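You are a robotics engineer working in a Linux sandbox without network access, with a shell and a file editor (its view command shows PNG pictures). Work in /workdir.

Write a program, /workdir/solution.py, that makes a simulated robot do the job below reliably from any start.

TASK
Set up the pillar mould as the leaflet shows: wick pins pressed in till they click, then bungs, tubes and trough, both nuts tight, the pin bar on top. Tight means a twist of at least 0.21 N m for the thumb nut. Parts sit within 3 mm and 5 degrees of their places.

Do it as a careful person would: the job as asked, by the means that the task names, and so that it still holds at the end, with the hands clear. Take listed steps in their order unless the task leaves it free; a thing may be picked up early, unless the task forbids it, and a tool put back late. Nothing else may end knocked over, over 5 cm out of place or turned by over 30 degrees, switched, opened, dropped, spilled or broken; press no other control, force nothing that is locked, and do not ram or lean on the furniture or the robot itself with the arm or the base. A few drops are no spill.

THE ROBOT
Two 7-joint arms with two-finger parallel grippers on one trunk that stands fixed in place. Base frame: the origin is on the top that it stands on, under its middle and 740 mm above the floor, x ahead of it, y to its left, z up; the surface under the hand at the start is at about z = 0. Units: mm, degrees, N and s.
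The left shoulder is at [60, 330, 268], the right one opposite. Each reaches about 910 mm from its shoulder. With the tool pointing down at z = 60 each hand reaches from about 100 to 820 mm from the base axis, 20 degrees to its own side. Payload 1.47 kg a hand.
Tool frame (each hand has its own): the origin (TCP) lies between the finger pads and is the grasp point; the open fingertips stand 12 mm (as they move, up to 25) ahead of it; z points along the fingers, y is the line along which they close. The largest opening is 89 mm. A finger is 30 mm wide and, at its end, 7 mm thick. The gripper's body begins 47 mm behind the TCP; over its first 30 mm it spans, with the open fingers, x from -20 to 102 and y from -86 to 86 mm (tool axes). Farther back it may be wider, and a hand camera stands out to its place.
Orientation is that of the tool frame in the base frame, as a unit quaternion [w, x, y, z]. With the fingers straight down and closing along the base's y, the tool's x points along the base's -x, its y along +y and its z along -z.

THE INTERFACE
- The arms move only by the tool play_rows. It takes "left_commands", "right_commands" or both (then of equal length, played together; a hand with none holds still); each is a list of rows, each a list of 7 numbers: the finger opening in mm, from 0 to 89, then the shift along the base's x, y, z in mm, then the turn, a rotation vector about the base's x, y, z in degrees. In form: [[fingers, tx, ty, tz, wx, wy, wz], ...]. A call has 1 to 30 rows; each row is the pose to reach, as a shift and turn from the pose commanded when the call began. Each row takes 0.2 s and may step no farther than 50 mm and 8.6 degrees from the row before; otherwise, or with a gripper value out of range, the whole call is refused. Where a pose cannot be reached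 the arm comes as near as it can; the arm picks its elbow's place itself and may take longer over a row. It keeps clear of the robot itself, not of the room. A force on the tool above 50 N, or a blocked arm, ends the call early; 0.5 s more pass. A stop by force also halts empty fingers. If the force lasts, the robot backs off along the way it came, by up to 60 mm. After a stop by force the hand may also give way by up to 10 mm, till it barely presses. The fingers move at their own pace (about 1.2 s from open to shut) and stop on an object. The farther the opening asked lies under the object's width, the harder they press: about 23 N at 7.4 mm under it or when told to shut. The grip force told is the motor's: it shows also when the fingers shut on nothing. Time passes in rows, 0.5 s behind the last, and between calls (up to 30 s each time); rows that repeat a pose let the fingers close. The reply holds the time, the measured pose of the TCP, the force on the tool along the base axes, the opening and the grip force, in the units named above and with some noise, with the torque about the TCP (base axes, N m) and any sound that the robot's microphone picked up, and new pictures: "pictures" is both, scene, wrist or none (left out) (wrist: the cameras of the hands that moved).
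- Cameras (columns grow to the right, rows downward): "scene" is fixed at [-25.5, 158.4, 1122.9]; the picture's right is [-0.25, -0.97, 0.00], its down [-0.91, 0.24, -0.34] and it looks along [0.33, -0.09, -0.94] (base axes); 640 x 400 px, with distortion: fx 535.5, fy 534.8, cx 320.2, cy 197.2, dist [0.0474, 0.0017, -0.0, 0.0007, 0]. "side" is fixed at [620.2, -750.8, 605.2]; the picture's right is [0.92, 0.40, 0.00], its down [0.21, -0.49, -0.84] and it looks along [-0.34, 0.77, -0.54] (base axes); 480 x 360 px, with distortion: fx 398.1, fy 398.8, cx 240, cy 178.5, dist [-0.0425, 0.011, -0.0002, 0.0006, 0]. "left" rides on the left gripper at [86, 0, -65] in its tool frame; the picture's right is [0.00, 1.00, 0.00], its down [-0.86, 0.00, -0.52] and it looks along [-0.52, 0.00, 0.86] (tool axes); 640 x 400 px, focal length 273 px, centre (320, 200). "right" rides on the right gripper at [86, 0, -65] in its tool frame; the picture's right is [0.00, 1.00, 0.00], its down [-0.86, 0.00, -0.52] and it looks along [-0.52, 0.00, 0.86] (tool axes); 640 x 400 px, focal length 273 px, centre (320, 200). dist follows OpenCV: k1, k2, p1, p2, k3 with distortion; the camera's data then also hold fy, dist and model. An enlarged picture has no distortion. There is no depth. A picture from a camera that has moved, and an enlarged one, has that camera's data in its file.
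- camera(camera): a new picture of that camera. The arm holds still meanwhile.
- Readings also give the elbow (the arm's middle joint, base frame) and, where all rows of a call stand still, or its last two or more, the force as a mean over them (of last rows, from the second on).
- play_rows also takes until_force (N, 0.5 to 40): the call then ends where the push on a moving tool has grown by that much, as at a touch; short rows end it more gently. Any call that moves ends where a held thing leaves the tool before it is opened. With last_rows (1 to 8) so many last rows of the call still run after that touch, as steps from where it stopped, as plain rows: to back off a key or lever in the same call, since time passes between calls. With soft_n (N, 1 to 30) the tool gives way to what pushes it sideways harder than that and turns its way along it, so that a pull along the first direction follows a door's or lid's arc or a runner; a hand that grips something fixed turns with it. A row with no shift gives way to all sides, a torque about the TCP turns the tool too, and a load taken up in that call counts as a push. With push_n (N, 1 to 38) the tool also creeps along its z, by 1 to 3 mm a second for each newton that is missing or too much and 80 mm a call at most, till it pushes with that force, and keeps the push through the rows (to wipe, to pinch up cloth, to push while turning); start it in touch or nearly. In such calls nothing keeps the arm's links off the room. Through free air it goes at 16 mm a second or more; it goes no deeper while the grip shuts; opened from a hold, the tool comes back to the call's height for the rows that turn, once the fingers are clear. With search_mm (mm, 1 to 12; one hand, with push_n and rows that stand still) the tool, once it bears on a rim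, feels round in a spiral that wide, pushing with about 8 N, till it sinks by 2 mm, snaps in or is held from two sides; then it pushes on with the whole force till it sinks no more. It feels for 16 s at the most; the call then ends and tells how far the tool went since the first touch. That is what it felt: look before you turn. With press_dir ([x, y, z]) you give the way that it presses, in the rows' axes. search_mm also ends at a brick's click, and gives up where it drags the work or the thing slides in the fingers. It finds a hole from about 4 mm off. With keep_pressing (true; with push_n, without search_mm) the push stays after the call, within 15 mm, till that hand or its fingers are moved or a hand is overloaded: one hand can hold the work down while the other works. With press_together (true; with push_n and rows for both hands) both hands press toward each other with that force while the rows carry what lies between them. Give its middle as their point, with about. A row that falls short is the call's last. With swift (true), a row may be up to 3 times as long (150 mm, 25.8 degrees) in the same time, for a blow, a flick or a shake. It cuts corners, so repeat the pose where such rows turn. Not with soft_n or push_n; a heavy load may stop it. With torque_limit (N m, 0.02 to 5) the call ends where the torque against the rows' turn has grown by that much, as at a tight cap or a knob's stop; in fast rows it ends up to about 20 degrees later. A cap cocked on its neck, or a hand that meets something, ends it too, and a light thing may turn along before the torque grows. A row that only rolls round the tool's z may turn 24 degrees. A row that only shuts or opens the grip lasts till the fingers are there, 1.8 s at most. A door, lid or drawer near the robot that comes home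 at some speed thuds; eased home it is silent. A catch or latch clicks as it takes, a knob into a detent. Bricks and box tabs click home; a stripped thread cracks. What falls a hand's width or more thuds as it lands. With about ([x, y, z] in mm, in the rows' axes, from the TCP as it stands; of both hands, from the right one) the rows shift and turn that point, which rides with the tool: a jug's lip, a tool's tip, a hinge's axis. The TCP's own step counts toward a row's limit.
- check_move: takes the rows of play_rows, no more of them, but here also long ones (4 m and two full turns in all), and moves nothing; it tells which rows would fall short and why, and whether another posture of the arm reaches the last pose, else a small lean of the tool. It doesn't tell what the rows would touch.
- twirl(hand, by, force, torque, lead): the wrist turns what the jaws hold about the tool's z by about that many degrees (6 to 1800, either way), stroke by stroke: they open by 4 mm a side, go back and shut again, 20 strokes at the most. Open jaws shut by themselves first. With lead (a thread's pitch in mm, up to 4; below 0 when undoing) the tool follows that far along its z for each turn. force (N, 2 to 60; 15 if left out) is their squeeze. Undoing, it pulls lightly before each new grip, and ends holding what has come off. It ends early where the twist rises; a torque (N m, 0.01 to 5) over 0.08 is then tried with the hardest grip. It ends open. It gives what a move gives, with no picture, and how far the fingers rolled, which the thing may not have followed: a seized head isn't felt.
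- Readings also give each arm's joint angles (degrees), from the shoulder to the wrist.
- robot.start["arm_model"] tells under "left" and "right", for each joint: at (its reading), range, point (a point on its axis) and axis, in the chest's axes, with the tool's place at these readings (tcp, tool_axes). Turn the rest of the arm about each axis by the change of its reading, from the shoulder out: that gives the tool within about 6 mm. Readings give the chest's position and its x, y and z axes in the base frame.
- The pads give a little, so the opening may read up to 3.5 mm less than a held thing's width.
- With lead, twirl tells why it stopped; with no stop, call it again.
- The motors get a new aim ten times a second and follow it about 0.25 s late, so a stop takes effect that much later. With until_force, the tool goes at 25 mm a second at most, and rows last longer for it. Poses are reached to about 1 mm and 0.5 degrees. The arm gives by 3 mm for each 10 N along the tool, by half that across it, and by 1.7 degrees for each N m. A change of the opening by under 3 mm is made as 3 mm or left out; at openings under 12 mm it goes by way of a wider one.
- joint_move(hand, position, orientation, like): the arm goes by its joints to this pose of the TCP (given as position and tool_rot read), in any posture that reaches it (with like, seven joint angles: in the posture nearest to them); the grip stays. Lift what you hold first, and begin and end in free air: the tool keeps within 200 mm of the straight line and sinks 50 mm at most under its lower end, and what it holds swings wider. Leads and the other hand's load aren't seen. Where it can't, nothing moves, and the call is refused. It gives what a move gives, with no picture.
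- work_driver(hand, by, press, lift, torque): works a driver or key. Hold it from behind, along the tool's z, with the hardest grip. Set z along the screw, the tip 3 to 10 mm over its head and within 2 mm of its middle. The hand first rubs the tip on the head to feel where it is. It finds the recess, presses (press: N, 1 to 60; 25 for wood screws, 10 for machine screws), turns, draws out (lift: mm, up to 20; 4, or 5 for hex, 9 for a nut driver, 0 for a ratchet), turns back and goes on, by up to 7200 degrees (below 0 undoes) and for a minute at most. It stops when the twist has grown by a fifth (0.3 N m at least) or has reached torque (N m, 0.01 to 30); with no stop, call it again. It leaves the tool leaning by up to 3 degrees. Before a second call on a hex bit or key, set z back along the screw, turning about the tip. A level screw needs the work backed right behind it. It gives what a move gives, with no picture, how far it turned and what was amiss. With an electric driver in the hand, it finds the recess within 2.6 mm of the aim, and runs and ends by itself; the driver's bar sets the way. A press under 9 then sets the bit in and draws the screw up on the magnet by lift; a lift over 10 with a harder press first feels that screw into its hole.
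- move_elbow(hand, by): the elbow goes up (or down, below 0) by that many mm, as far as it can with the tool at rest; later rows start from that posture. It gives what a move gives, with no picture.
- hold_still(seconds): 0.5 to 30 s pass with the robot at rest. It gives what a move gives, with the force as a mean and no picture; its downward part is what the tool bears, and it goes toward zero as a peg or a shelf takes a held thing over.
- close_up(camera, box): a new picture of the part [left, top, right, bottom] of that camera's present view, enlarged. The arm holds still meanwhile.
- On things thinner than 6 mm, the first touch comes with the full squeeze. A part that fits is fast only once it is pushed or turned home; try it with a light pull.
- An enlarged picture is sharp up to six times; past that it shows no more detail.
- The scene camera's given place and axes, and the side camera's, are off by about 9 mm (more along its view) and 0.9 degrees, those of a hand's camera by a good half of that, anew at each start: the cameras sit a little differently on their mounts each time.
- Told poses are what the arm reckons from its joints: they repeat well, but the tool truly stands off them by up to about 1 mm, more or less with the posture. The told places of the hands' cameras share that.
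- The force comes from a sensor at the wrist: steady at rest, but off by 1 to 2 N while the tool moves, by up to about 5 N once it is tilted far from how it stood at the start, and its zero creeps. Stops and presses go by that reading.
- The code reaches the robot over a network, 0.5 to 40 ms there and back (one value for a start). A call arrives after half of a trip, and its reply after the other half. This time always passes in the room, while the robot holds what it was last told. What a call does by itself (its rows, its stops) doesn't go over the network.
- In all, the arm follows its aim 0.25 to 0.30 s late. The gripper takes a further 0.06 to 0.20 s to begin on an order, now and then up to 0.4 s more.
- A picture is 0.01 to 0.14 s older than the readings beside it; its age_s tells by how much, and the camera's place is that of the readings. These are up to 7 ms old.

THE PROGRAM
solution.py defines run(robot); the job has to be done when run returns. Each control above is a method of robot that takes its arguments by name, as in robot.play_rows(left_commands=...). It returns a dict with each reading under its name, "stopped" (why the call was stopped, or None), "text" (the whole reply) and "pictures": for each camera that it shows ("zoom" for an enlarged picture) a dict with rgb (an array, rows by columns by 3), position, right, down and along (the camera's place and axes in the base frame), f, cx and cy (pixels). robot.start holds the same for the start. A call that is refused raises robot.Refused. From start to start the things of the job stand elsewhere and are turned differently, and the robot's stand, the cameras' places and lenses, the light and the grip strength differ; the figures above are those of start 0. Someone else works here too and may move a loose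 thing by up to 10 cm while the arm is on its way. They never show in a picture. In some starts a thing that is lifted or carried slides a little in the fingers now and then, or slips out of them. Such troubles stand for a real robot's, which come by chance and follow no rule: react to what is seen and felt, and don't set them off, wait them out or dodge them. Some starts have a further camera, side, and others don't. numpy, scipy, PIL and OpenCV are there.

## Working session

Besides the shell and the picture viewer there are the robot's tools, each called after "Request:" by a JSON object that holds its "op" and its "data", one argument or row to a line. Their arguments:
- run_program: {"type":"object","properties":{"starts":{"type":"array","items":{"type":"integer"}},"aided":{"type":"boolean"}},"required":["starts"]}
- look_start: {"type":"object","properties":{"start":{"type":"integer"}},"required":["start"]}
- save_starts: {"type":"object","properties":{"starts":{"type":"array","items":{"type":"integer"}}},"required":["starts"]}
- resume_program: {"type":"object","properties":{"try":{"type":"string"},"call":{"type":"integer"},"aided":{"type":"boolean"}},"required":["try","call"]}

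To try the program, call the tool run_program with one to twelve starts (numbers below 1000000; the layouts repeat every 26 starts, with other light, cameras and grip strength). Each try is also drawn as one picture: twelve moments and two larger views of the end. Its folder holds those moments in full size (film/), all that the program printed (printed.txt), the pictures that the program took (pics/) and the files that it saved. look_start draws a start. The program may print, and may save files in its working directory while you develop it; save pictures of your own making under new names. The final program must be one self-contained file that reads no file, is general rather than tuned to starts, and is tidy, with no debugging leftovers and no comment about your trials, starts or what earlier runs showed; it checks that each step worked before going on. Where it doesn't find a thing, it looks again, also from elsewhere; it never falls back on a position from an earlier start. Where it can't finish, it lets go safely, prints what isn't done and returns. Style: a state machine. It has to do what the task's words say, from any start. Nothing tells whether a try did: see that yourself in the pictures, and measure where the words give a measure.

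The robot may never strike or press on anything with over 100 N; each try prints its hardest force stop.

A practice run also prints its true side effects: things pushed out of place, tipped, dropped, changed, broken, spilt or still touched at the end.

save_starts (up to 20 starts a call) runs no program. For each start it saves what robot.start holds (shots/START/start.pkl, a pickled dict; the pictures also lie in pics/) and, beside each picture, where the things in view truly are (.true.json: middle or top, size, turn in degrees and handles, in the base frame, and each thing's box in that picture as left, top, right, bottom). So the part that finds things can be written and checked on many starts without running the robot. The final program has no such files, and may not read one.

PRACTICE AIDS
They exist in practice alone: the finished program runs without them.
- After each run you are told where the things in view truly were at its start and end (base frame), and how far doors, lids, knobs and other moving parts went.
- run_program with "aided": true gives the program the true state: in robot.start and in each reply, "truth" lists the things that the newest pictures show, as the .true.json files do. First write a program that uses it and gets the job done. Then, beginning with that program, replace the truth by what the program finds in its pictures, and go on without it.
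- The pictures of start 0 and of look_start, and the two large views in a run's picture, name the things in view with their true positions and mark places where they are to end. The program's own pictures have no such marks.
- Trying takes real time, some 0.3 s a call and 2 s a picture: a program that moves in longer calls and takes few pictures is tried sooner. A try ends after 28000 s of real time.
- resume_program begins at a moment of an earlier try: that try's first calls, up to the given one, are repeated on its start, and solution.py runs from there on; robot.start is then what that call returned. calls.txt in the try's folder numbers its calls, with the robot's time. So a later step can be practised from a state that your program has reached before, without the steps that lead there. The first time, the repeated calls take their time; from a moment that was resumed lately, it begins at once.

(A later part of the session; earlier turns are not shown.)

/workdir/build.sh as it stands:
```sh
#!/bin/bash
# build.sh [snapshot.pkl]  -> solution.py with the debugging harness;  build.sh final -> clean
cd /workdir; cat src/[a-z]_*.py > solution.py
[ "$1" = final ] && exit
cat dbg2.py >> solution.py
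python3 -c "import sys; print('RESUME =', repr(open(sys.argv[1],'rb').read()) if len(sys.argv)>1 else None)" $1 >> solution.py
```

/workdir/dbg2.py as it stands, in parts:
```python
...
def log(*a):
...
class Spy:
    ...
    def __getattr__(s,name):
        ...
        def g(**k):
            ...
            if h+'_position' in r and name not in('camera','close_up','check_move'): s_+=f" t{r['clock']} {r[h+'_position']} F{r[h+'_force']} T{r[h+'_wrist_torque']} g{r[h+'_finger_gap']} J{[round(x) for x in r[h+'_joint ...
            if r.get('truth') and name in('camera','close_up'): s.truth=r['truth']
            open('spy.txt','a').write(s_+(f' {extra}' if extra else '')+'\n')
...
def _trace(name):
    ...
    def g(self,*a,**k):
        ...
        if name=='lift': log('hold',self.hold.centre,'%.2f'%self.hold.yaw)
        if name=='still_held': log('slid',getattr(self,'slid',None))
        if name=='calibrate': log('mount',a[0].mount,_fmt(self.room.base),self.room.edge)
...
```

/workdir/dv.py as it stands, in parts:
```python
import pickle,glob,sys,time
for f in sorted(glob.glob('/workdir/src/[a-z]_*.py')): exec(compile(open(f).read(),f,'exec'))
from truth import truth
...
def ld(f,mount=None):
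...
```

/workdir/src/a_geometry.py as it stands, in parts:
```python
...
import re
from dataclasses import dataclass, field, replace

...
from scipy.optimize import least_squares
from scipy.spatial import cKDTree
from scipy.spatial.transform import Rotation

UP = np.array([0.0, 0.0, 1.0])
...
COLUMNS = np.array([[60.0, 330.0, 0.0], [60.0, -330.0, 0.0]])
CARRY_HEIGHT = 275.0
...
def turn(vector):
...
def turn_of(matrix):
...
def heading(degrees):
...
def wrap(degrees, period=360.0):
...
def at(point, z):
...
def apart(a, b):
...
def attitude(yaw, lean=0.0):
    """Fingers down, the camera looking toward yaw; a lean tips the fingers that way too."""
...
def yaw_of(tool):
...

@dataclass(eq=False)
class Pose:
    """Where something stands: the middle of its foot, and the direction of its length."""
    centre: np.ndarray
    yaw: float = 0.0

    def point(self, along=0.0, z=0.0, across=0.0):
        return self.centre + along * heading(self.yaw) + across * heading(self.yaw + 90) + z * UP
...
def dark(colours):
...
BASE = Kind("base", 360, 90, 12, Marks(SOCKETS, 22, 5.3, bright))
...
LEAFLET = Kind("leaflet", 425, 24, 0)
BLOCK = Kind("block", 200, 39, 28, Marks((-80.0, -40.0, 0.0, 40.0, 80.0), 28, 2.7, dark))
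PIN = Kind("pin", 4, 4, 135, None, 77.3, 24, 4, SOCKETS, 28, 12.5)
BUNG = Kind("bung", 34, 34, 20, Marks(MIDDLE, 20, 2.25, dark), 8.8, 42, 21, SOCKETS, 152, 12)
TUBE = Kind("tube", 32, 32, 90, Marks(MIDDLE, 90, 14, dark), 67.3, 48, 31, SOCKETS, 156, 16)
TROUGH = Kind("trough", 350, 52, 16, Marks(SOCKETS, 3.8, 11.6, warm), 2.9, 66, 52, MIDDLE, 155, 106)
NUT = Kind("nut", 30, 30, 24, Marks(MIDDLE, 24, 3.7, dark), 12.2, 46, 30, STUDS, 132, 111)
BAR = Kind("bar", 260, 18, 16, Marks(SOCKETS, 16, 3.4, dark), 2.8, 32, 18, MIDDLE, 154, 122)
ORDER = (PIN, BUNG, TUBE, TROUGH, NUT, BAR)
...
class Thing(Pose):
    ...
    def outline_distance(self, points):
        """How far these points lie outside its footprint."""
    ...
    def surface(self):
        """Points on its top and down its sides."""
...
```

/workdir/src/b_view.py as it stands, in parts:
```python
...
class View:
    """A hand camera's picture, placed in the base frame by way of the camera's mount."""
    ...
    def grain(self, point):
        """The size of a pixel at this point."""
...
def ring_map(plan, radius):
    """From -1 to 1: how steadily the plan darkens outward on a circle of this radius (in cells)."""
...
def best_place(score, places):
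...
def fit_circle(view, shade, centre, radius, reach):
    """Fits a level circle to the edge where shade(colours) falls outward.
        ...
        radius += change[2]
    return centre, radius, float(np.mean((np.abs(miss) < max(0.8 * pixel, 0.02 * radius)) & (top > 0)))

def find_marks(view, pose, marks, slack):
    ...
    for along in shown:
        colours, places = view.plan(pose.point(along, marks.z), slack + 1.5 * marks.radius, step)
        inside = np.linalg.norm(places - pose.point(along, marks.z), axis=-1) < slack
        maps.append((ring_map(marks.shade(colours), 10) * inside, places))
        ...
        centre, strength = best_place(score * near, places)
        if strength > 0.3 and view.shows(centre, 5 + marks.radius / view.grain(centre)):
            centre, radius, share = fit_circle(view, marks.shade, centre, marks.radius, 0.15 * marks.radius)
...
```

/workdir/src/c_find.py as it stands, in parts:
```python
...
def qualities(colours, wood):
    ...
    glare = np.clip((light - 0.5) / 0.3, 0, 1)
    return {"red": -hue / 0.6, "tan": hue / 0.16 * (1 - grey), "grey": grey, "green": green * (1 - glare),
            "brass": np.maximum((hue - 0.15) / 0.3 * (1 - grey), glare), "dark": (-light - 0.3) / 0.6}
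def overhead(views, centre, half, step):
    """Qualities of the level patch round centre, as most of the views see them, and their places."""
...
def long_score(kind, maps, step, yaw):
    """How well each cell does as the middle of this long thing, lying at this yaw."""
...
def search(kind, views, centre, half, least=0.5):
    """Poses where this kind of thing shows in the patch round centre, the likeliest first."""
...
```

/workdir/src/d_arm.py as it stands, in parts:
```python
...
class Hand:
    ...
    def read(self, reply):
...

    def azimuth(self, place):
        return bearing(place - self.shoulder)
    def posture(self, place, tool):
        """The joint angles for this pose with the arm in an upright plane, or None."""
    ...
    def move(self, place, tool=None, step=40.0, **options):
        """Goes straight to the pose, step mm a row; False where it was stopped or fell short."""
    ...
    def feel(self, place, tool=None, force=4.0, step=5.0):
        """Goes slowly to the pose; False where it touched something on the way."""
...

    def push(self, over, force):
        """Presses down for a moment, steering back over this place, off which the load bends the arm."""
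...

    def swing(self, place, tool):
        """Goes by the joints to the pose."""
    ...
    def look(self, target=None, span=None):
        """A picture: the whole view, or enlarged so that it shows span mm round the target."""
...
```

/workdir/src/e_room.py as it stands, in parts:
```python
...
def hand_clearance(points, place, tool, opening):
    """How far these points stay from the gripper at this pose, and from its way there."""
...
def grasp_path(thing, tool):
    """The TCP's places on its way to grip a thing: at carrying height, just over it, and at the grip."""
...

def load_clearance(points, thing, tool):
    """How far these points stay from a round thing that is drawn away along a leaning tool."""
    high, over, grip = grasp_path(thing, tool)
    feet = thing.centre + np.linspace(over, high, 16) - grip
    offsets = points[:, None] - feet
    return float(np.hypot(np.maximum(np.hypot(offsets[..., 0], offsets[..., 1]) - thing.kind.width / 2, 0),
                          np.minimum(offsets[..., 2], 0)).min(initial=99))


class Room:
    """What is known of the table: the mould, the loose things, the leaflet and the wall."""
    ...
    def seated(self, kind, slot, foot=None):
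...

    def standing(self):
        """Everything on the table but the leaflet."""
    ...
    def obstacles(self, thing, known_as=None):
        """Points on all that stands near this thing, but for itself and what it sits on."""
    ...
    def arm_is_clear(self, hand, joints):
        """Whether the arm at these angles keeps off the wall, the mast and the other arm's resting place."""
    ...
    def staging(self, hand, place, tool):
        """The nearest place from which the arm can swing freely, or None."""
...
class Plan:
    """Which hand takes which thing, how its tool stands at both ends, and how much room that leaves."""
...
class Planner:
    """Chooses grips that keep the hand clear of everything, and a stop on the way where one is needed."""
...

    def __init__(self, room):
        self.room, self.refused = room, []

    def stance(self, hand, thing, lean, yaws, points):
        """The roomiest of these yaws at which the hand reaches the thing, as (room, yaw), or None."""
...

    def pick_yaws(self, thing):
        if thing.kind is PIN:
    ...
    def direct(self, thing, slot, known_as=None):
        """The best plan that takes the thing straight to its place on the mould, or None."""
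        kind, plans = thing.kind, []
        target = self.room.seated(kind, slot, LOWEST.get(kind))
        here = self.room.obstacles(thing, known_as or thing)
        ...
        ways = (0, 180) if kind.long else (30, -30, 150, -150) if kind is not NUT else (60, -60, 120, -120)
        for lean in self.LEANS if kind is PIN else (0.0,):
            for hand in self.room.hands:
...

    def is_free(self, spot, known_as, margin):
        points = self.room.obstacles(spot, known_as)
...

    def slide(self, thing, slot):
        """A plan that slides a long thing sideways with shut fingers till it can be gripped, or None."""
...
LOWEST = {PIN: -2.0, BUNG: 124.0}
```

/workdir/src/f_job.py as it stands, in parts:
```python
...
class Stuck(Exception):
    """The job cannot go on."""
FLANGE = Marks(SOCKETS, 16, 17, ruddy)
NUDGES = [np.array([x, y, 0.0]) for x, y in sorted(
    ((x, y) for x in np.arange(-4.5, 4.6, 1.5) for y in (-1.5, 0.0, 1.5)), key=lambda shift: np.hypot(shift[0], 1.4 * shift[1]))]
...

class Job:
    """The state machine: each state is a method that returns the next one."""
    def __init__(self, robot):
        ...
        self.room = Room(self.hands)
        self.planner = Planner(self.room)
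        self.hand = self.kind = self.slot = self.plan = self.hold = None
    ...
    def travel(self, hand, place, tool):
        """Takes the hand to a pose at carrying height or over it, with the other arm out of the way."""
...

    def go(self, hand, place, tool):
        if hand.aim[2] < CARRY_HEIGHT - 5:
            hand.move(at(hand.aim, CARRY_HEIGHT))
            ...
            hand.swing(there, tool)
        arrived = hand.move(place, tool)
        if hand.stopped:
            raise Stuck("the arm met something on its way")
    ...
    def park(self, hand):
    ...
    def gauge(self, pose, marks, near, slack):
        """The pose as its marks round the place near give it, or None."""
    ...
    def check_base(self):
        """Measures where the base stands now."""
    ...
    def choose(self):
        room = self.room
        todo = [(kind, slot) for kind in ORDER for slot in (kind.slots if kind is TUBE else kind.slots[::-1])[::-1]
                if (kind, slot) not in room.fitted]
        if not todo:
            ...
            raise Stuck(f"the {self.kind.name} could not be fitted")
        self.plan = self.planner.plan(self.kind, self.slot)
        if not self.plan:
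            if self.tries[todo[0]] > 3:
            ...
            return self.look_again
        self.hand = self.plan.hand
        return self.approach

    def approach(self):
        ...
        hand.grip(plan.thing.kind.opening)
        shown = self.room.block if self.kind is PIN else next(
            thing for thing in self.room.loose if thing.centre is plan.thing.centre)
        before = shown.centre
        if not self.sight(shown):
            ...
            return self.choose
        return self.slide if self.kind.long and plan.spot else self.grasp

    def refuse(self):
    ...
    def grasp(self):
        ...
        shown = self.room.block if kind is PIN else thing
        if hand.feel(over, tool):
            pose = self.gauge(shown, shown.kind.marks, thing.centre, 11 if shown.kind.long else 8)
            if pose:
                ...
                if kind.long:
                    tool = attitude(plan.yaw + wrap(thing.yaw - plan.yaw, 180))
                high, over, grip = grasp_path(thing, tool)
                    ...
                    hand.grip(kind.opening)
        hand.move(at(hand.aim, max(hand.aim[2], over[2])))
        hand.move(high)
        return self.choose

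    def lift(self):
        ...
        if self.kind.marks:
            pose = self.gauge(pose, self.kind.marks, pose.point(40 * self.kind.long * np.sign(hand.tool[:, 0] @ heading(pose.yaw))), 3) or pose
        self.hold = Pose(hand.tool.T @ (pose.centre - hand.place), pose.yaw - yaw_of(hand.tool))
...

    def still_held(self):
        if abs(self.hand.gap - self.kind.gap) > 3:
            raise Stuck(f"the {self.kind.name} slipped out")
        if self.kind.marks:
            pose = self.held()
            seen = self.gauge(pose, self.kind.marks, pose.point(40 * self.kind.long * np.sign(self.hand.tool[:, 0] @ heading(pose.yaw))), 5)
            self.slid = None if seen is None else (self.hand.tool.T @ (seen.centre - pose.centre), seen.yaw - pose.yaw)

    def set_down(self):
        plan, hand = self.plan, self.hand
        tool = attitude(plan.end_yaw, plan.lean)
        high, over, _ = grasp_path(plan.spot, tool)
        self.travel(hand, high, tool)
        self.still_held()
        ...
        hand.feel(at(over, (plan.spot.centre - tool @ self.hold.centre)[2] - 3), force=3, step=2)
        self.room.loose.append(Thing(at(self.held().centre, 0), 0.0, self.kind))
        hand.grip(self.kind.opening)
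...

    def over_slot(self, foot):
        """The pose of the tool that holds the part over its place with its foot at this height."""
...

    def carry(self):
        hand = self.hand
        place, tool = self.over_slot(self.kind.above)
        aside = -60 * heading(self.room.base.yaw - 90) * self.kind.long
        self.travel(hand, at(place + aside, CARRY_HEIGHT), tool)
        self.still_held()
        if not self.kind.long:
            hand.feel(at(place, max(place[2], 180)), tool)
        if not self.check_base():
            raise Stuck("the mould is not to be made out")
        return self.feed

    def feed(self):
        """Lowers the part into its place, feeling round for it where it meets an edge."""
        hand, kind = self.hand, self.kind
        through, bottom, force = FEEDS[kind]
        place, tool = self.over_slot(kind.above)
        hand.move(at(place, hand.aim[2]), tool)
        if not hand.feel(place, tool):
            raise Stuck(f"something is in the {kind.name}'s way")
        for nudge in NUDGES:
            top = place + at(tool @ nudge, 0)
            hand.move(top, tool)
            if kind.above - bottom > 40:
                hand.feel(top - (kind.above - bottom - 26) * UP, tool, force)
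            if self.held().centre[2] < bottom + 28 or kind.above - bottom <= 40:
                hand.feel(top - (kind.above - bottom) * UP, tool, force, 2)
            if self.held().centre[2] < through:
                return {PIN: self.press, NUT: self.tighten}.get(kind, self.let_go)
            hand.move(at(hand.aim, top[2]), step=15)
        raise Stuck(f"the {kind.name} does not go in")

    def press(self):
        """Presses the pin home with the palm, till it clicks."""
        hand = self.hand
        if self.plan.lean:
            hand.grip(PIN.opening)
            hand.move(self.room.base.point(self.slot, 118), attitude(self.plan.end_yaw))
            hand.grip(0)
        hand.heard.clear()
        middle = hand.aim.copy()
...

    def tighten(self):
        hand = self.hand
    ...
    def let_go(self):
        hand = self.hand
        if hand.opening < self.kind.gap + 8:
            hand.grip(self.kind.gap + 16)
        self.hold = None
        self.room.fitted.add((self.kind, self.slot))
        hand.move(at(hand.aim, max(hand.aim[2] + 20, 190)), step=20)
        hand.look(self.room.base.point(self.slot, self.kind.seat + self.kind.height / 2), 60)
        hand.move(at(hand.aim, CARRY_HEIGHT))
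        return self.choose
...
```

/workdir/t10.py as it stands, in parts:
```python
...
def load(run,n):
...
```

View /workdir/m.png

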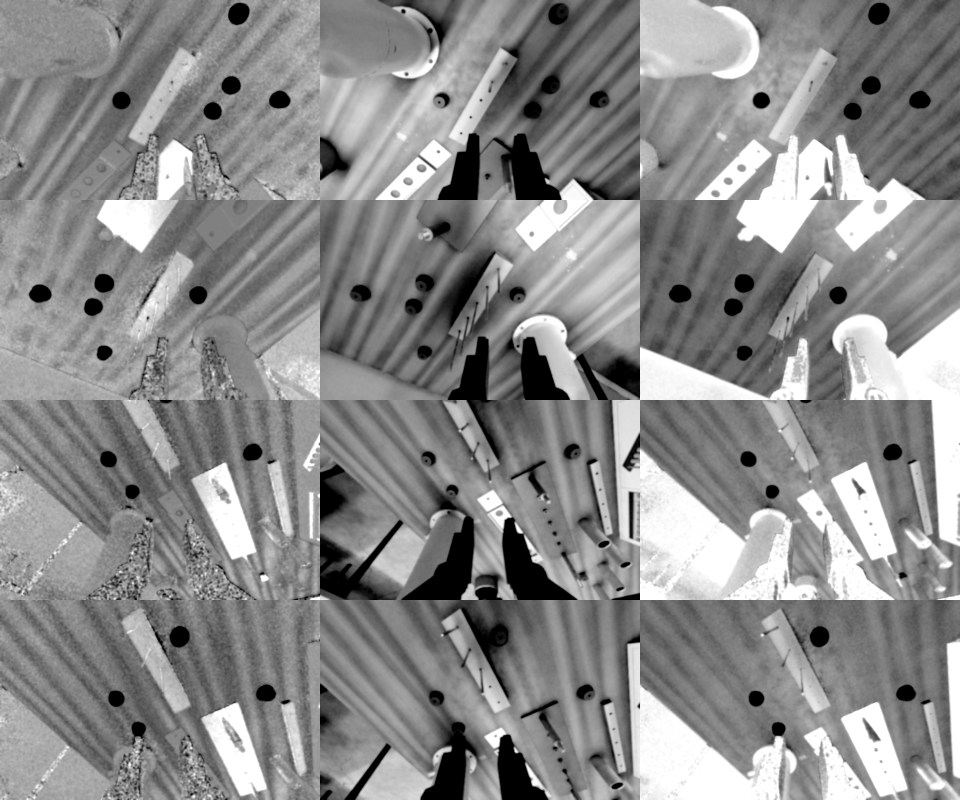

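```bash
cd /workdir && python3 - <<'F'
s=open('src/c_find.py').read()
s=s.replace('''    return {"red": -hue / 0.6, "tan": hue / 0.16 * (1 - grey), "grey": grey, "green": green * (1 - glare),''','''    tan = np.minimum(hue / 0.13, (wood[0] + 0.02 - reddish) / 0.1)
    return {"red": -hue / 0.6, "tan": tan * (1 - grey), "grey": grey, "green": green * (1 - glare),''')
open('src/c_find.py','w').write(s)
F
cat > t12.py <<'F'
from dv import *
import re
M=pickle.load(open('mounts.pkl','rb'))
def best(kind,V,c,half):
    out=[]
    for least in (0.9,0.8,0.7,0.6,0.5,0.4,0.3,0.2):
        for p in search(kind,V,c,half,least)[len(out):]: out.append((least,p))
    return out
for n in (168,173,178):
    print(n,best(BLOCK,[ld(f'runs/030_start0/v{n:04d}.pkl')],np.array([234.,323,0]),115))
for s in (1,2,3,4,9,13):
    V=[]
    for n in ('left','right'):
        W=[ld(f,M[s,n]) for f in sorted(glob.glob(f'runs/019_start{s}/s_{n}_*.pkl'))]
        w=np.median([v.wood[:2] for v in W],0)
        for v in W: v.wood[:2]=w
        V+=W
    maps,places=overhead(V,np.array([330,50,22.]),(450,800),3.0); o=''
    for k in (BAR,BLOCK):
        maps,places=overhead(V,np.array([330,50,k.height]),(450,800),3.0)
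        sc=np.max([long_score(k,maps,3.0,y) for y in np.arange(0,180,2.5)],0)
        for _ in range(3):
            p,v=best_place(sc,places); o+=f' {k.name}({p[0]:.0f} {p[1]:.0f}){v:.2f}'; sc[np.linalg.norm(places-p,axis=-1)<130]=0
    print(s,o)
F
python3 t12.py
```

```text
168 [(0.9, Pose(centre=array([235., 324.,   0.]), yaw=95.0))]
173 [(0.8, Pose(centre=array([235., 324.,   0.]), yaw=95.0))]
178 [(0.8, Pose(centre=array([235., 321.,   0.]), yaw=92.5))]
1  bar(444 -90)0.95 bar(18 -597)0.42 bar(15 -744)0.40 block(141 147)0.94 block(441 -114)0.46 block(-33 -624)0.44
2  bar(459 174)0.91 bar(261 465)0.43 bar(267 -15)0.40 block(264 489)0.86 block(-18 -138)0.47 block(456 204)0.43
3  bar(471 195)0.93 bar(264 -81)0.39 bar(474 63)0.35 block(258 534)0.93 block(-18 -138)0.45 block(468 168)0.44
4  bar(450 -180)0.86 bar(498 -681)0.45 bar(15 -723)0.43 block(159 168)0.89 block(-30 -624)0.49 block(453 -147)0.47
9  bar(504 366)0.93 bar(192 -114)0.36 bar(633 339)0.35 block(285 468)0.78 block(525 360)0.40 block(168 -348)0.40
13  bar(129 0)0.77 bar(123 -132)0.33 bar(156 -399)0.33 block(228 453)0.93 block(129 30)0.51 block(702 -633)0.37
```

```bash
cd /workdir && python3 - <<'F'
import re
def sub(f,a,b,n=1):
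    s=open(f).read(); assert a in s,(f,a); open(f,'w').write(s.replace(a,b) if n==0 else s.replace(a,b,n))
def cut(f,a,b,new):
    s=open(f).read(); i=s.index(a); j=s.index(b,i) if b else len(s); open(f,'w').write(s[:i]+new+s[j:])
A,E,D,J='src/a_geometry.py','src/e_room.py','src/d_arm.py','src/f_job.py'
sub(A,'from dataclasses import dataclass, field, replace','from copy import copy\nfrom dataclasses import dataclass, replace')
sub(A,'from scipy.spatial import cKDTree\n','')
sub(A,'))\n\n\n\n\n@dataclass(eq=False)\nclass Pose','))\n\n\n@dataclass(eq=False)\nclass Pose')
cut(E,'def load_clearance','class Room','''def load_clearance(points, thing, tool):
    """How far these points stay from a thing that is drawn away along a leaning tool."""
    high, over, grip = grasp_path(thing, tool)
    points = points[:, None] - (np.linspace(over, high, 16) - grip)
    beside, under = np.maximum(thing.outline_distance(points), 0), np.minimum(points[..., 2] - thing.centre[2], 0)
    return float(np.hypot(beside, under).min(initial=99))


''')
sub(E,'''    def standing(self):''','''    def ahead(self, kind):
        """The room as it will be when this kind's turn comes."""
        room, earlier = copy(self), ORDER[:ORDER.index(kind)]
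        room.fitted = {(other, slot) for other in earlier for slot in other.slots}
        room.loose = [thing for thing in self.loose if thing.kind not in earlier]
        return room

    def standing(self):''')
sub(E,'''    def __init__(self, room):
        self.room, self.refused = room, []
''','''    LOWEST = {PIN: -2.0, BUNG: 72.0}    # how low the foot of a held part is taken, where that is not its seat

    def __init__(self, room, refused):
        self.room, self.refused = room, refused
''')
sub(E,'LOWEST.get(kind))','self.LOWEST.get(kind))')
sub(E,'for lean in self.LEANS if kind is PIN else (0.0,):','for lean in self.leans(kind) if kind is PIN or kind.long else (0.0,):')
sub(E,'''    def pick_yaws(self''','''    def leans(self, kind):
        return self.LEANS[:3] if kind.long else self.LEANS

    def pick_yaws(self''')
cut(E,'    def is_free(',None,'''    def is_free(self, spot, known_as):
        points = self.room.obstacles(spot, known_as)
        return spot.outline_distance(points).min(initial=99) > 20 and spot.surface()[:, 1].max() < self.room.edge - 80

    def relay(self, thing, slot, least):
        """A plan that sets the thing down where it can be taken to the mould when its turn comes, or None."""
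        here, base = self.room.obstacles(thing, thing), self.room.base
        later = Planner(self.room.ahead(thing.kind), self.refused) if thing.kind.long else self
        spots = [Thing(base.point(along, 0, across), base.yaw, thing.kind)
                 for along in range(-450, 451, 25) for across in range(-240, 241, 15)]
        spots = [spot for spot in sorted(spots, key=lambda spot: apart(spot.centre, thing.centre))
                 if 130 < spot.centre[0] < 540 and min(apart(spot.centre, column) for column in COLUMNS) > 250]
        for lean in self.leans(thing.kind):
            for hand in sorted(self.room.hands, key=lambda hand: apart(thing.centre, hand.shoulder)):
                pick = self.stance(hand, thing, lean, self.pick_yaws(thing), here)
                for spot in (spot for spot in spots if self.is_free(spot, thing)) if pick and pick[0] >= least else ():
                    drop = self.stance(hand, spot, lean, self.pick_yaws(spot), self.room.obstacles(spot, thing))
                    onward = drop and drop[0] >= self.FAIR and later.direct(spot, slot, thing)
                    if onward and onward.room >= self.FAIR + 4:
                        return Plan(hand, thing, lean, pick[1], drop[1], pick[0], spot)
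        return None

    def make_room(self, kind):
        """A plan that moves a long thing which the growing mould would put out of reach, or None."""
        for thing in self.room.loose:
            if thing.kind.long and ORDER.index(thing.kind) > ORDER.index(kind):
                plan = Planner(self.room.ahead(thing.kind), self.refused).direct(thing, 0.0)
                if not plan or plan.room < self.FAIR:
                    plan = self.relay(thing, 0.0, self.FAIR if kind in (PIN, BUNG) else self.LEAST)
                    if plan:
                        return plan
        return None

    def plan(self, kind, slot):
        """The best way to bring a thing of this kind to this place on the mould, or None."""
        target = self.room.seated(kind, slot)
        things = sorted((thing for thing in self.room.loose if thing.kind is kind),
                        key=lambda thing: apart(thing.centre, target.centre))
        best = None
        for thing in things:
            plan = self.direct(thing, slot)
            if plan and (not best or plan.room - abs(plan.lean) > best.room - abs(best.lean)):
                best = plan
            if best and best.room >= self.AMPLE and not best.lean:
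                break
        if kind is PIN or best and best.room >= self.FAIR:
            return best
        leasts = (self.FAIR,) if best else (self.FAIR, self.LEAST)
        return next(filter(None, (self.relay(thing, slot, least) for least in leasts for thing in things)), best)

''')
sub(J,'Planner(self.room)','Planner(self.room, [])')
F
cat > t7.py <<'F'
from dv import *
class FR:
    def __init__(s,st): s.start=st
def room_of(s):
    T=truth(s); st=pickle.load(open(f'shots/{s}/start.pkl','rb')); J=Job(FR(st)); R=J.room
    P=lambda t,k,z=0: Thing(at(t['centre'],z),t['yaw']%180,k)
    R.base=P(T['base'][0],BASE); by=R.base.centre[1]
    R.edge=525 if by<-50 else 625 if by<40 else 725 if by<140 else 825
    R.leaflet=Thing(np.array([max(R.base.centre[0]+175,max(t['centre'][0] for k in('tube','bung','nut') for t in T.get(k,[]) if abs(t['centre'][1]-by)<230 or k=='x' ) +30 if False else 0),by,0]),90,LEAFLET)
    for k in (BUNG,TUBE,TROUGH,BAR,NUT): R.loose+=[P(t,k) for t in T.get(k.name,[])]
    pins=np.array([t['centre'] for t in T['pin']]); yaw=T['pin'][0]['yaw']%180; al=(pins-pins[0])@heading(yaw)
    c=pins[0]+heading(yaw)*(al.max()-80); R.block=Thing(at(c,0),yaw,BLOCK)
    R.loose+=[Thing(R.block.point(a,6),yaw,PIN) for a in BLOCK.marks.places]
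    return J
for s in map(int,sys.argv[1:]):
    J=room_of(s); R=J.room; out=[]; t=time.time()
    for k in ORDER:
        o=''
        for slot in (k.slots[::-1] if k is TUBE else k.slots):
            for _ in range(5):
                if not any(x.kind is k for x in R.loose): R.fitted.add((k,slot)); break
                p=J.planner.make_room(k) or J.planner.plan(k,slot)
                if not p: o+=' FAIL'+str([x.centre[:2] for x in R.loose if x.kind is k]); R.fitted.add((k,slot)); break
                o+=' '+(p.thing.kind.name.upper() if p.thing.kind is not k else '')+p.hand.name[0]+(f'{p.lean:+.0f}' if p.lean else '')+(f'/{p.room:.0f}' if p.room<10 else '')
                th=p.thing; R.loose.remove(th)
                if p.spot: R.loose.append(p.spot); o+=f'>{apart(p.spot.centre,th.centre):.0f}'
                else: R.fitted.add((k,slot)); break
        out.append(k.name[:2]+':'+o)
    print(s,'|'.join(out),'%.0fs'%(time.time()-t),flush=True)
F
(python3 t7.py $(seq 0 12) > o1.txt &  python3 t7.py $(seq 13 25) > o2.txt; wait); cat o1.txt o2.txt
```

```text
0 pi: l l-15 l-15 l-15 l-15|bu: l l l l l-30/10>145 l|tu: l r r r r-15>105 r|tr: l|nu:|ba: l 5s
1 pi: r r r-15 l+15 l-30|bu: r r l l l|tu: r r r r-15>93 r r-15>75 r|tr: r|nu: r r|ba: r 8s
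2 pi: BARl>13 l l l l l|bu: l l l l l+15>107 l|tu: l l l r r|tr: l|nu:|ba: l 4s
3 pi: l l l l l|bu: l l l l+30>139 l l-15>52 l|tu: l l l r r|tr: l-15|nu:|ba: FAIL[array([472., 196.])] 5s
4 pi: l-15 r-15/10 l+15 l-30 l-30|bu: l r l l l-30>126 l|tu: r r r r-15>57 r r-15>71 r|tr: r|nu:|ba: r 11s
5 pi: l l l l l|bu: l l l l l-15>88 l|tu: l l r r r|tr: l|nu:|ba: l 3s
6 pi: BARl>20 l l l l l|bu: l l l l-30>147 l l-30>129 l|tu: l l l r l|tr: l/8|nu:|ba: l 4s
7 pi: r r r l l-15|bu: r l l l+15>91 r l-15>36 l|tu: r r r r r-15>87 r|tr: r|nu:|ba: r/7 7s
8 pi: BARl/9>23 l+15 l+15 l+15 l+15/10 l+15|bu: l l l l l+30/8>247 l|tu: r r r r r-15>96 r|tr: l|nu:|ba: l 7s
9 pi: l l l l l|bu: l l l l-15>68 l l-15>131 l|tu: l r r r r|tr: l|nu:|ba: l 3s
10 pi: l l l l l-15|bu: l l l l+15>109 l l+30>148 l|tu: l r r r r-15>91 r|tr: l|nu:|ba: r 4s
11 pi: l l l l l|bu: l l l l+30>164 l l+30>211 l|tu: TROUGHl/5>25 r r r r r-15>108 r|tr: l|nu:|ba: l-15/8 7s
12 pi: l l l-15 l-15 l-15|bu: l l l l l+15>72 l|tu: r r r r r+15>130 r|tr: r/7|nu:|ba: r/7 4s
13 pi: l l l l l|bu: l l l l+15>218 l l-15/6>31 l|tu: TROUGHl/5>29 l l l r r+15>121 r|tr: l|nu:|ba: l/9 9s
14 pi: l l l l l|bu: l l l l+30>148 l l-30>124 l|tu: TROUGHl/3>15 l r r r r|tr: l|nu:|ba: l 7s
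15 pi: r r r-15 l-30 l-30|bu: r r l l l-15>84 l|tu: r r r r r-15>110 r|tr: r|nu:|ba: FAIL[array([ 414., -148.])] 9s
16 pi: l l l l l-15|bu: l l l+30>281 l l-30>144 l l-15>61 l|tu: l l r r r-30/10>151 l|tr: l/6|nu:|ba: l-15/8 7s
17 pi: BARl>10 l l l l-15 l-15|bu: l l l+30>144 l l+30>146 l l-15>105 l|tu: l l l r r|tr: l|nu:|ba: l 7s
18 pi: l l l l l|bu: l l l l l-15>106 l|tu: TROUGHl-15/6>83 l l r r-15>58 l r-15>89 l|tr: l|nu:|ba: l/7 8s
19 pi: l l l l l-15|bu: r l l r-15>32 r l-15>91 r|tu: r r r r-30/6>157 r r+30>160 r|tr: r/9|nu:|ba: r 6s
20 pi: BARr>9 l l l l l|bu: l l l l l+30>126 l|tu: r r-15>44 l r-15>74 l r+15>131 r r-15>54 r|tr: l|nu:|ba: r 6s
21 pi: l+15/10 l-15/7 l+15 l+30 l-30/9|bu: l l l l l|tu: r r r r FAIL[array([ 539., -219.])]|tr: l|nu:|ba: r/8 7s
22 pi: r l l l l-15|bu: l l l l-30>210 l l-15>89 l|tu: r r r r r-30>146 r|tr: r|nu:|ba: r 5s
23 pi: l l l l l|bu: l l l l-30>148 l l+30/6>162 l|tu: r r r r-15>69 r r+15>125 r|tr: l|nu:|ba: l 7s
24 pi: l l l l l-15|bu: l l l l l+30>172 l|tu: l l r r r-15>52 l|tr: l-15/10|nu:|ba: l 3s
25 pi: l l l l l|bu: l l l-30>177 l l-15>389 l l+30>43 l|tu: r r r r-15>89 r r+15>231 r|tr: l|nu:|ba: r 7s
```

```bash
cd /workdir && cat > t11.py <<'F'
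import sys; sys.argv=sys.argv[:1]
exec(open('t7.py').read())
print(truth(15).keys())
for s,k in ((15,BAR),(11,TROUGH),(14,TROUGH)):
    J=room_of(s); R=J.room; P=J.planner
    thing=[t for t in R.loose if t.kind is k][0]; here=R.obstacles(thing,thing)
    print(s,[P.stance(h,thing,0,P.pick_yaws(thing),here) for h in J.hands])
    for y in P.pick_yaws(thing):
        tool=attitude(y); g=grasp_path(thing,tool)[2]
        print(y,[(o.kind.name,o.centre[:2].round(),round(c,1)) for o in R.standing() if o is not thing for c in [hand_clearance(o.surface(),g,tool,k.opening)] if c<14])
F
python3 t11.py
```

```text
dict_keys(['base', 'bung', 'tube', 'trough', 'bar', 'pin'])
15 [None, None]
89.0 [('base', array([ 340., -121.]), 0.4)]
269.0 [('base', array([ 340., -121.]), 0.4)]
11 [(4.825971404805461, 90.0), (4.825971404805461, 270.0)]
90.0 [('base', array([330.,  50.]), 4.8)]
270.0 [('base', array([330.,  50.]), 4.8)]
14 [(2.718576976881339, 90.0), (2.718576976881339, 270.0)]
90.0 [('base', array([327.,  70.]), 2.7)]
270.0 [('base', array([327.,  70.]), 2.7)]
```

```bash
cd /workdir && cat > ed.py <<'F'
def sub(f,a,b,n=1):
    s=open(f).read(); assert a in s,(f,a); open(f,'w').write(s.replace(a,b) if n==0 else s.replace(a,b,n))
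def cut(f,a,b,new):
    s=open(f).read(); i=s.index(a); j=s.index(b,i) if b else len(s); open(f,'w').write(s[:i]+new+s[j:])
A,B,C,D,E,J=['/workdir/src/'+x for x in ('a_geometry.py','b_view.py','c_find.py','d_arm.py','e_room.py','f_job.py')]
F
python3 - <<'F'
from ed import *
sub(A,'2.9, 66, 52,','3.6, 61, 52,')
sub(A,'2.8, 32, 18,','4.5, 27, 18,')
cut(D,'    def push(','    def swing(','''    def push(self, place, tool, force):
        """Presses down for a moment, steering back to this pose, off which the load bends the arm."""
        shift, twist = at(place - self.place, 0), turn_of(tool @ self.tool.T)
        rows = [[self.opening, *map(float, share * np.r_[shift, twist])] for share in (0.4, 0.8, 1, 1)]
        self.read(self.robot.play_rows(**{self.name + "_commands": rows}, push_n=force, press_dir=[0, 0, -1]))
        self.aim, self.aim_tool = at(self.aim + shift, self.place[2]), turn(twist) @ self.aim_tool

''')
sub(J,'''        arrived = hand.move(place, tool)
        if hand.stopped:''','''        arrived = np.linalg.norm(hand.aim - place) < 1 and not hand.stopped or hand.move(place, tool)
        if hand.stopped:''')
sub(J,'''    def go(self, hand, place, tool):
''','''    def go(self, hand, place, tool):
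''')
cut(J,'NUDGES = ','class Job','''NUDGES = sorted(((x, y, 0.0) for x in np.arange(-4.5, 4.6, 1.5) for y in (-1.5, 0.0, 1.5)), key=lambda one: np.hypot(one[0], 1.4 * one[1]))
LONG_NUDGES = sorted(((x, y, yaw) for x in (0.0, -1.5, 1.5) for y in (0.0, -1.5, 1.5) for yaw in (0.0, -0.6, 0.6)),
                     key=lambda one: np.linalg.norm(np.multiply(one, [1, 1, 2.4])))
PRESSES = ((7, 0, 0), (12, 0, 0), (15, 0, 0), (16, 0, -2), (16, 0, 2), (18, 0, 4), (18, 0, -4), (20, 0, -6), (20, 0, 0), (20, 0, 6),
           (22, 2, 0), (22, -2, 0))
FEEDS = {PIN: (19.5, 10, 3), BUNG: (131, 75, 2), TUBE: (19, 12, 6), TROUGH: (109, 101, 4), NUT: (126, 112, 3), BAR: (125, 118, 2.5)}


''')
sub(J,'''        self.plan = self.planner.plan(self.kind, self.slot)
''','''        self.plan = self.planner.make_room(self.kind) or self.planner.plan(self.kind, self.slot)
''')
sub(J,'        self.hand = self.plan.hand\n','        self.hand, self.kind = self.plan.hand, self.plan.thing.kind\n')
sub(J,'for slot in (kind.slots if kind is TUBE else kind.slots[::-1])[::-1]\n                if','for slot in sorted(kind.slots, reverse=kind is TUBE)\n                if')
sub(J,'''        shown = self.room.block if self.kind is PIN else next(
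            thing for thing in self.room.loose if thing.centre is plan.thing.centre)
''','''        shown = self.room.block if self.kind is PIN else plan.thing
''')
sub(J,'return self.slide if self.kind.long and plan.spot else self.grasp','return self.grasp')
sub(J,'attitude(plan.yaw + wrap(thing.yaw - plan.yaw, 180))','attitude(plan.yaw + wrap(thing.yaw - plan.yaw, 180), plan.lean)')
sub(J,'''        if hand.feel(over, tool):
            pose''','''        if hand.feel(over, tool):
            pose''')
sub(J,'''        hand.move(at(hand.aim, max(hand.aim[2], over[2])))
        hand.move(high)
        return self.choose
''','''        fell_short = "out of reach" in hand.text
        hand.move(at(hand.aim, max(hand.aim[2], over[2])))
        hand.move(high)
        return self.refuse() if fell_short else self.choose
''')
sub(J,'pose = self.gauge(pose, self.kind.marks, pose.point(40 * self.kind.long * np.sign(hand.tool[:, 0] @ heading(pose.yaw))), 3) or pose','pose = self.gauge(pose, self.kind.marks, pose.centre, 3) or pose')
cut(J,'    def still_held(','    def set_down(','''    def still_held(self):
        if abs(self.hand.gap - self.kind.gap) > 3:
            self.hand.look()
            raise Stuck(f"the {self.kind.name} slipped out")
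        pose = self.held()
        if self.kind.marks:
            seen = self.gauge(pose, self.kind.marks, pose.centre, 6)
            self.slid = None if seen is None else (self.hand.tool.T @ (seen.centre - pose.centre), seen.yaw - pose.yaw)
        else:
            self.hand.look(pose.centre, 16)

''')
sub(J,'''        high, over, _ = grasp_path(plan.spot, tool)
        self.travel''','''        high, over, _ = grasp_path(plan.spot, tool)
        self.travel''')
sub(J,'Thing(at(self.held().centre, 0), 0.0, self.kind)','Thing(at(self.held().centre, 0), self.held().yaw, self.kind)')
cut(J,'    def slide(','    def over_slot(','')
cut(J,'    def carry(','    def tighten(','''    def carry(self):
        hand = self.hand
        place, tool = self.over_slot(self.kind.above)
        aside = (60 + self.kind.width) * heading(wrap(self.room.base.yaw + 90, 180)) * self.kind.long
        self.travel(hand, at(place + aside, CARRY_HEIGHT), tool)
        self.still_held()
        if not self.kind.long:
            hand.feel(at(place, max(place[2], 180)), tool)
        if not self.check_base():
            raise Stuck("the mould is not to be made out")
        return self.feed

    def feed(self):
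        """Lowers the part into its place, feeling round for it where it meets an edge."""
        hand, kind = self.hand, self.kind
        through, bottom, force = FEEDS[kind]
        place, level = self.over_slot(kind.above)
        if kind.long:
            hand.move(at(place, hand.aim[2]), level)
        if not hand.feel(place, level):
            raise Stuck(f"something is in the {kind.name}'s way")
        for along, across, yaw in LONG_NUDGES if kind.long else NUDGES:
            top, tool = Pose(place, yaw_of(level)).point(along, 0, across), turn([0, 0, yaw]) @ level
            hand.move(top, tool)
            if kind is not TUBE or hand.feel(top - (kind.above - bottom - 26) * UP, tool, force):
                hand.feel(top - (kind.above - bottom) * UP, tool, force, 2 if kind is not BUNG else 3)
            if self.held().centre[2] < through:
                return {PIN: self.press, NUT: self.tighten}.get(kind, self.let_go)
            hand.move(at(hand.aim, top[2]), step=15)
        raise Stuck(f"the {kind.name} does not go in")

    def press(self):
        """Presses the pin home till it clicks, rocking it about its foot where it stands askew."""
        hand, foot = self.hand, self.room.base.point(self.slot, PIN.seat)
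        tool = self.over_slot(PIN.seat)[1]
        hand.heard.clear()
        for force, *angles in PRESSES:
            rock = turn(np.array(angles) @ heading(yaw_of(tool) + np.array([0, 90])))
            hand.push(foot - rock @ tool @ self.hold.centre, rock @ tool, force)
            if "snap" in hand.heard:
                return self.let_go
        raise Stuck("the pin did not click")

''')
sub(J,'''        if hand.opening < self.kind.gap + 8:
            hand.grip(self.kind.gap + 16)
''','''        if hand.opening < self.kind.gap + 8:
            hand.grip(self.kind.opening)
''')
sub(J,'''        hand.look(self.room.base.point(self.slot, self.kind.seat + self.kind.height / 2), 60)
''','''        seat = self.room.seated(self.kind, self.slot)
        if self.kind.marks:
            self.gauge(seat, self.kind.marks, seat.centre, 12)
''')
# smoother ring search in dark pictures
sub(B,'''        colours, places = view.plan(pose.point(along, marks.z), slack + 1.5 * marks.radius, step)
''','''        colours, places = view.plan(pose.point(along, marks.z), slack + 1.5 * marks.radius, step)
''')
F
grep -n "def go" -A 22 src/f_job.py | head -30
cat > t13.py <<'F'
from dv import *
for n in (233,238,260,265,287,292,327,333,351,356,378,384,403,408):
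    v=ld(f'runs/030_start3/v{n:04d}.pkl'); c,y,(pl,z,r,sh),sl=pickle.load(open(f'runs/030_start3/m{n:04d}.pkl','rb')); P=Pose(c,y); p=P.point(0,z); o=f'{n} grain {v.grain(p):.3f}'
    for sig in (0,1.5,3):
        w=View.__new__(View); w.__dict__=dict(v.__dict__)
        if sig: w.rgb=cv2.GaussianBlur(v.rgb,(0,0),sig)
        col,pls=w.plan(p,sl+4,r/10); cc,st=best_place(ring_map(dark(col),10),pls); f=fit_circle(w,dark,cc,r,0.15*r)
        o+=f' | {st:.2f} {(f[0]-p)[:2]} r{f[1]:.2f} s{f[2]:.2f}'
    print(o)
F
python3 t13.py
```

```text
46:    def go(self, hand, place, tool):
47-        if hand.aim[2] < CARRY_HEIGHT - 5:
48-            hand.move(at(hand.aim, CARRY_HEIGHT))
49-        if apart(hand.aim, place) > 60 or np.linalg.norm(turn_of(tool @ hand.aim_tool.T)) > 20:
50-            here, there = self.room.staging(hand, hand.aim, hand.aim_tool), self.room.staging(hand, place, tool)
51-            if there is None:
52-                raise Stuck("there is no way for the arm")
53-            if here is not None and apart(here, hand.aim) > 1:
54-                hand.move(here)
55-            way = np.linspace(hand.joints, hand.posture(there, tool), 10)[1:-1]
56-            if not all(self.room.arm_is_clear(hand, joints) for joints in way):
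57-                angle = -20 * hand.side
58-                hand.swing(at(hand.shoulder + 330 * heading(angle), CARRY_HEIGHT + 20),
59-                           turn([0, 0, angle - hand.azimuth(there)]) @ tool)
60-            hand.swing(there, tool)
61-        arrived = np.linalg.norm(hand.aim - place) < 1 and not hand.stopped or hand.move(place, tool)
62-        if hand.stopped:
63-            raise Stuck("the arm met something on its way")
64-        return arrived
65-
66-    def park(self, hand):
67-        self.go(hand, *self.room.outlook(hand, 70, lean=0))
68-        self.parked.add(hand)
233 grain 0.081 | 0.73 [ 0.18 -0.05] r2.19 s0.20 | 0.74 [ 0.17 -0.07] r2.19 s0.18 | 0.73 [ 0.17 -0.06] r2.16 s0.21
238 grain 0.091 | 0.53 [-0.1  -0.12] r2.25 s0.23 | 0.53 [-0.08 -0.22] r2.26 s0.24 | 0.48 [ 0.05 -0.14] r2.21 s0.21
260 grain 0.081 | 0.78 [0.11 0.38] r2.19 s0.22 | 0.79 [0.09 0.37] r2.18 s0.20 | 0.79 [0.08 0.35] r2.16 s0.21
265 grain 0.091 | 0.56 [ 0.14 -0.07] r2.14 s0.43 | 0.56 [ 0.22 -0.13] r2.15 s0.33 | 0.53 [ 0.24 -0.14] r2.15 s0.29
287 grain 0.081 | 0.62 [0.54 0.16] r2.22 s0.27 | 0.66 [0.4  0.09] r2.20 s0.24 | 0.67 [0.34 0.11] r2.20 s0.30
292 grain 0.091 | 0.51 [ 0.62 -0.88] r2.12 s0.22 | 0.50 [ 0.57 -0.85] r2.18 s0.22 | 0.47 [ 0.7  -0.97] r2.09 s0.20
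327 grain 0.080 | 0.84 [0.25 0.4 ] r2.15 s0.16 | 0.85 [0.26 0.38] r2.20 s0.16 | 0.81 [0.38 0.26] r2.26 s0.42
333 grain 0.090 | 0.69 [0.5  0.86] r2.22 s0.16 | 0.65 [0.52 0.83] r2.21 s0.17 | 0.58 [0.64 0.75] r2.26 s0.34
351 grain 0.081 | 0.78 [-0.17  0.02] r2.20 s0.22 | 0.79 [-0.17  0.02] r2.19 s0.23 | 0.78 [-0.17 -0.  ] r2.17 s0.24
356 grain 0.091 | 0.61 [-0.09  0.11] r2.36 s0.29 | 0.62 [-0.02  0.21] r2.21 s0.22 | 0.58 [-0.01  0.16] r2.20 s0.24
378 grain 0.082 | 0.46 [-0.36  0.29] r2.35 s0.33 | 0.47 [-0.39  0.38] r2.26 s0.36 | 0.46 [-0.32  0.4 ] r2.24 s0.31
384 grain 0.092 | 0.64 [-0.21 -0.67] r2.21 s0.28 | 0.68 [-0.25 -0.63] r2.19 s0.28 | 0.67 [-0.35 -0.6 ] r2.06 s0.33
403 grain 0.081 | 0.76 [0.05 0.24] r2.18 s0.24 | 0.77 [0.04 0.23] r2.17 s0.22 | 0.76 [0.03 0.22] r2.15 s0.26
408 grain 0.091 | 0.59 [ 0.04 -0.08] r2.19 s0.30 | 0.59 [ 0.06 -0.11] r2.20 s0.24 | 0.56 [ 0.03 -0.14] r2.21 s0.22
```

```bash
cd /workdir && python3 - <<'F'
from ed import *
sub(B,'max(0.8 * pixel, 0.02 * radius)','max(0.8 * pixel, 0.02 * radius, 0.25)')
sub(B,'if strength > 0.3 and','if strength > 0.33 and')
cut(J,'    def go(','    def park(','''    def go(self, hand, place, tool):
        """Rises, draws out to where the arm can swing, swings, and goes in to the pose; False where it falls short."""
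        start = at(hand.aim, max(hand.aim[2], CARRY_HEIGHT))
        legs = [(hand.move, start, hand.aim_tool)]
        if apart(start, place) > 60 or np.linalg.norm(turn_of(tool @ hand.aim_tool.T)) > 20:
            here, there = self.room.staging(hand, start, hand.aim_tool), self.room.staging(hand, place, tool)
            if there is None:
                raise Stuck("there is no way for the arm")
            joints = hand.joints
            if here is not None:
                joints = hand.posture(here, hand.aim_tool)
                legs.append((hand.move, here, hand.aim_tool))
            if not all(self.room.arm_is_clear(hand, way) for way in np.linspace(joints, hand.posture(there, tool), 10)[1:-1]):
                angle = -20 * hand.side
                legs.append((hand.swing, at(hand.shoulder + 330 * heading(angle), CARRY_HEIGHT + 20),
                             turn([0, 0, angle - hand.azimuth(there)]) @ tool))
            legs.append((hand.swing, there, tool))
        arrived = True
        for move, *pose in legs + [(hand.move, place, tool)]:
            if not hand.is_at(*pose):
                arrived = move(*pose)
                if hand.stopped:
                    raise Stuck("the arm met something on its way")
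        return arrived

''')
sub(D,'    def azimuth(','''    def is_at(self, place, tool):
        return np.linalg.norm(place - self.aim) < 1.5 and np.linalg.norm(turn_of(tool @ self.aim_tool.T)) < 0.7

    def azimuth(''')
sub('dbg2.py',"s.truth=r['truth']","_p.dump(r['truth'],open(f't{s.n:04d}.pkl','wb'))")
sub('dbg2.py',"log('slid',getattr(self,'slid',None))","log('slid',self.__dict__.pop('slid',None))")
F
./build.sh && python3 -c "import solution" && python3 t7.py 15 11 14 6 8
```

```text
15 pi: r r r-15 l-30 l-30|bu: r r l l l-15>84 l|tu: BARr/3>107 r r r r r-15>110 r|tr: r|nu:|ba: r 9s
11 pi: TROUGHl/7>10 l l l l l|bu: l l l l+30>189 l l+30>211 l|tu: r r r r r-15>108 r|tr: l|nu:|ba: l/7 3s
14 pi: l l l l l|bu: l l l l+30>148 l l-30>124 l|tu: TROUGHl/4>15 l r r r r|tr: l|nu:|ba: l 5s
6 pi: BARl>20 l l l l l|bu: l l l l-30>147 l l-30>129 l|tu: l l l r l|tr: l/10|nu:|ba: l 2s
8 pi: BARl>23 l+15 l+15 l+15 l+15/10 l+15|bu: l l l l l+30/8>247 l|tu: r r r r r-15>96 r|tr: l|nu:|ba: l 6s
```

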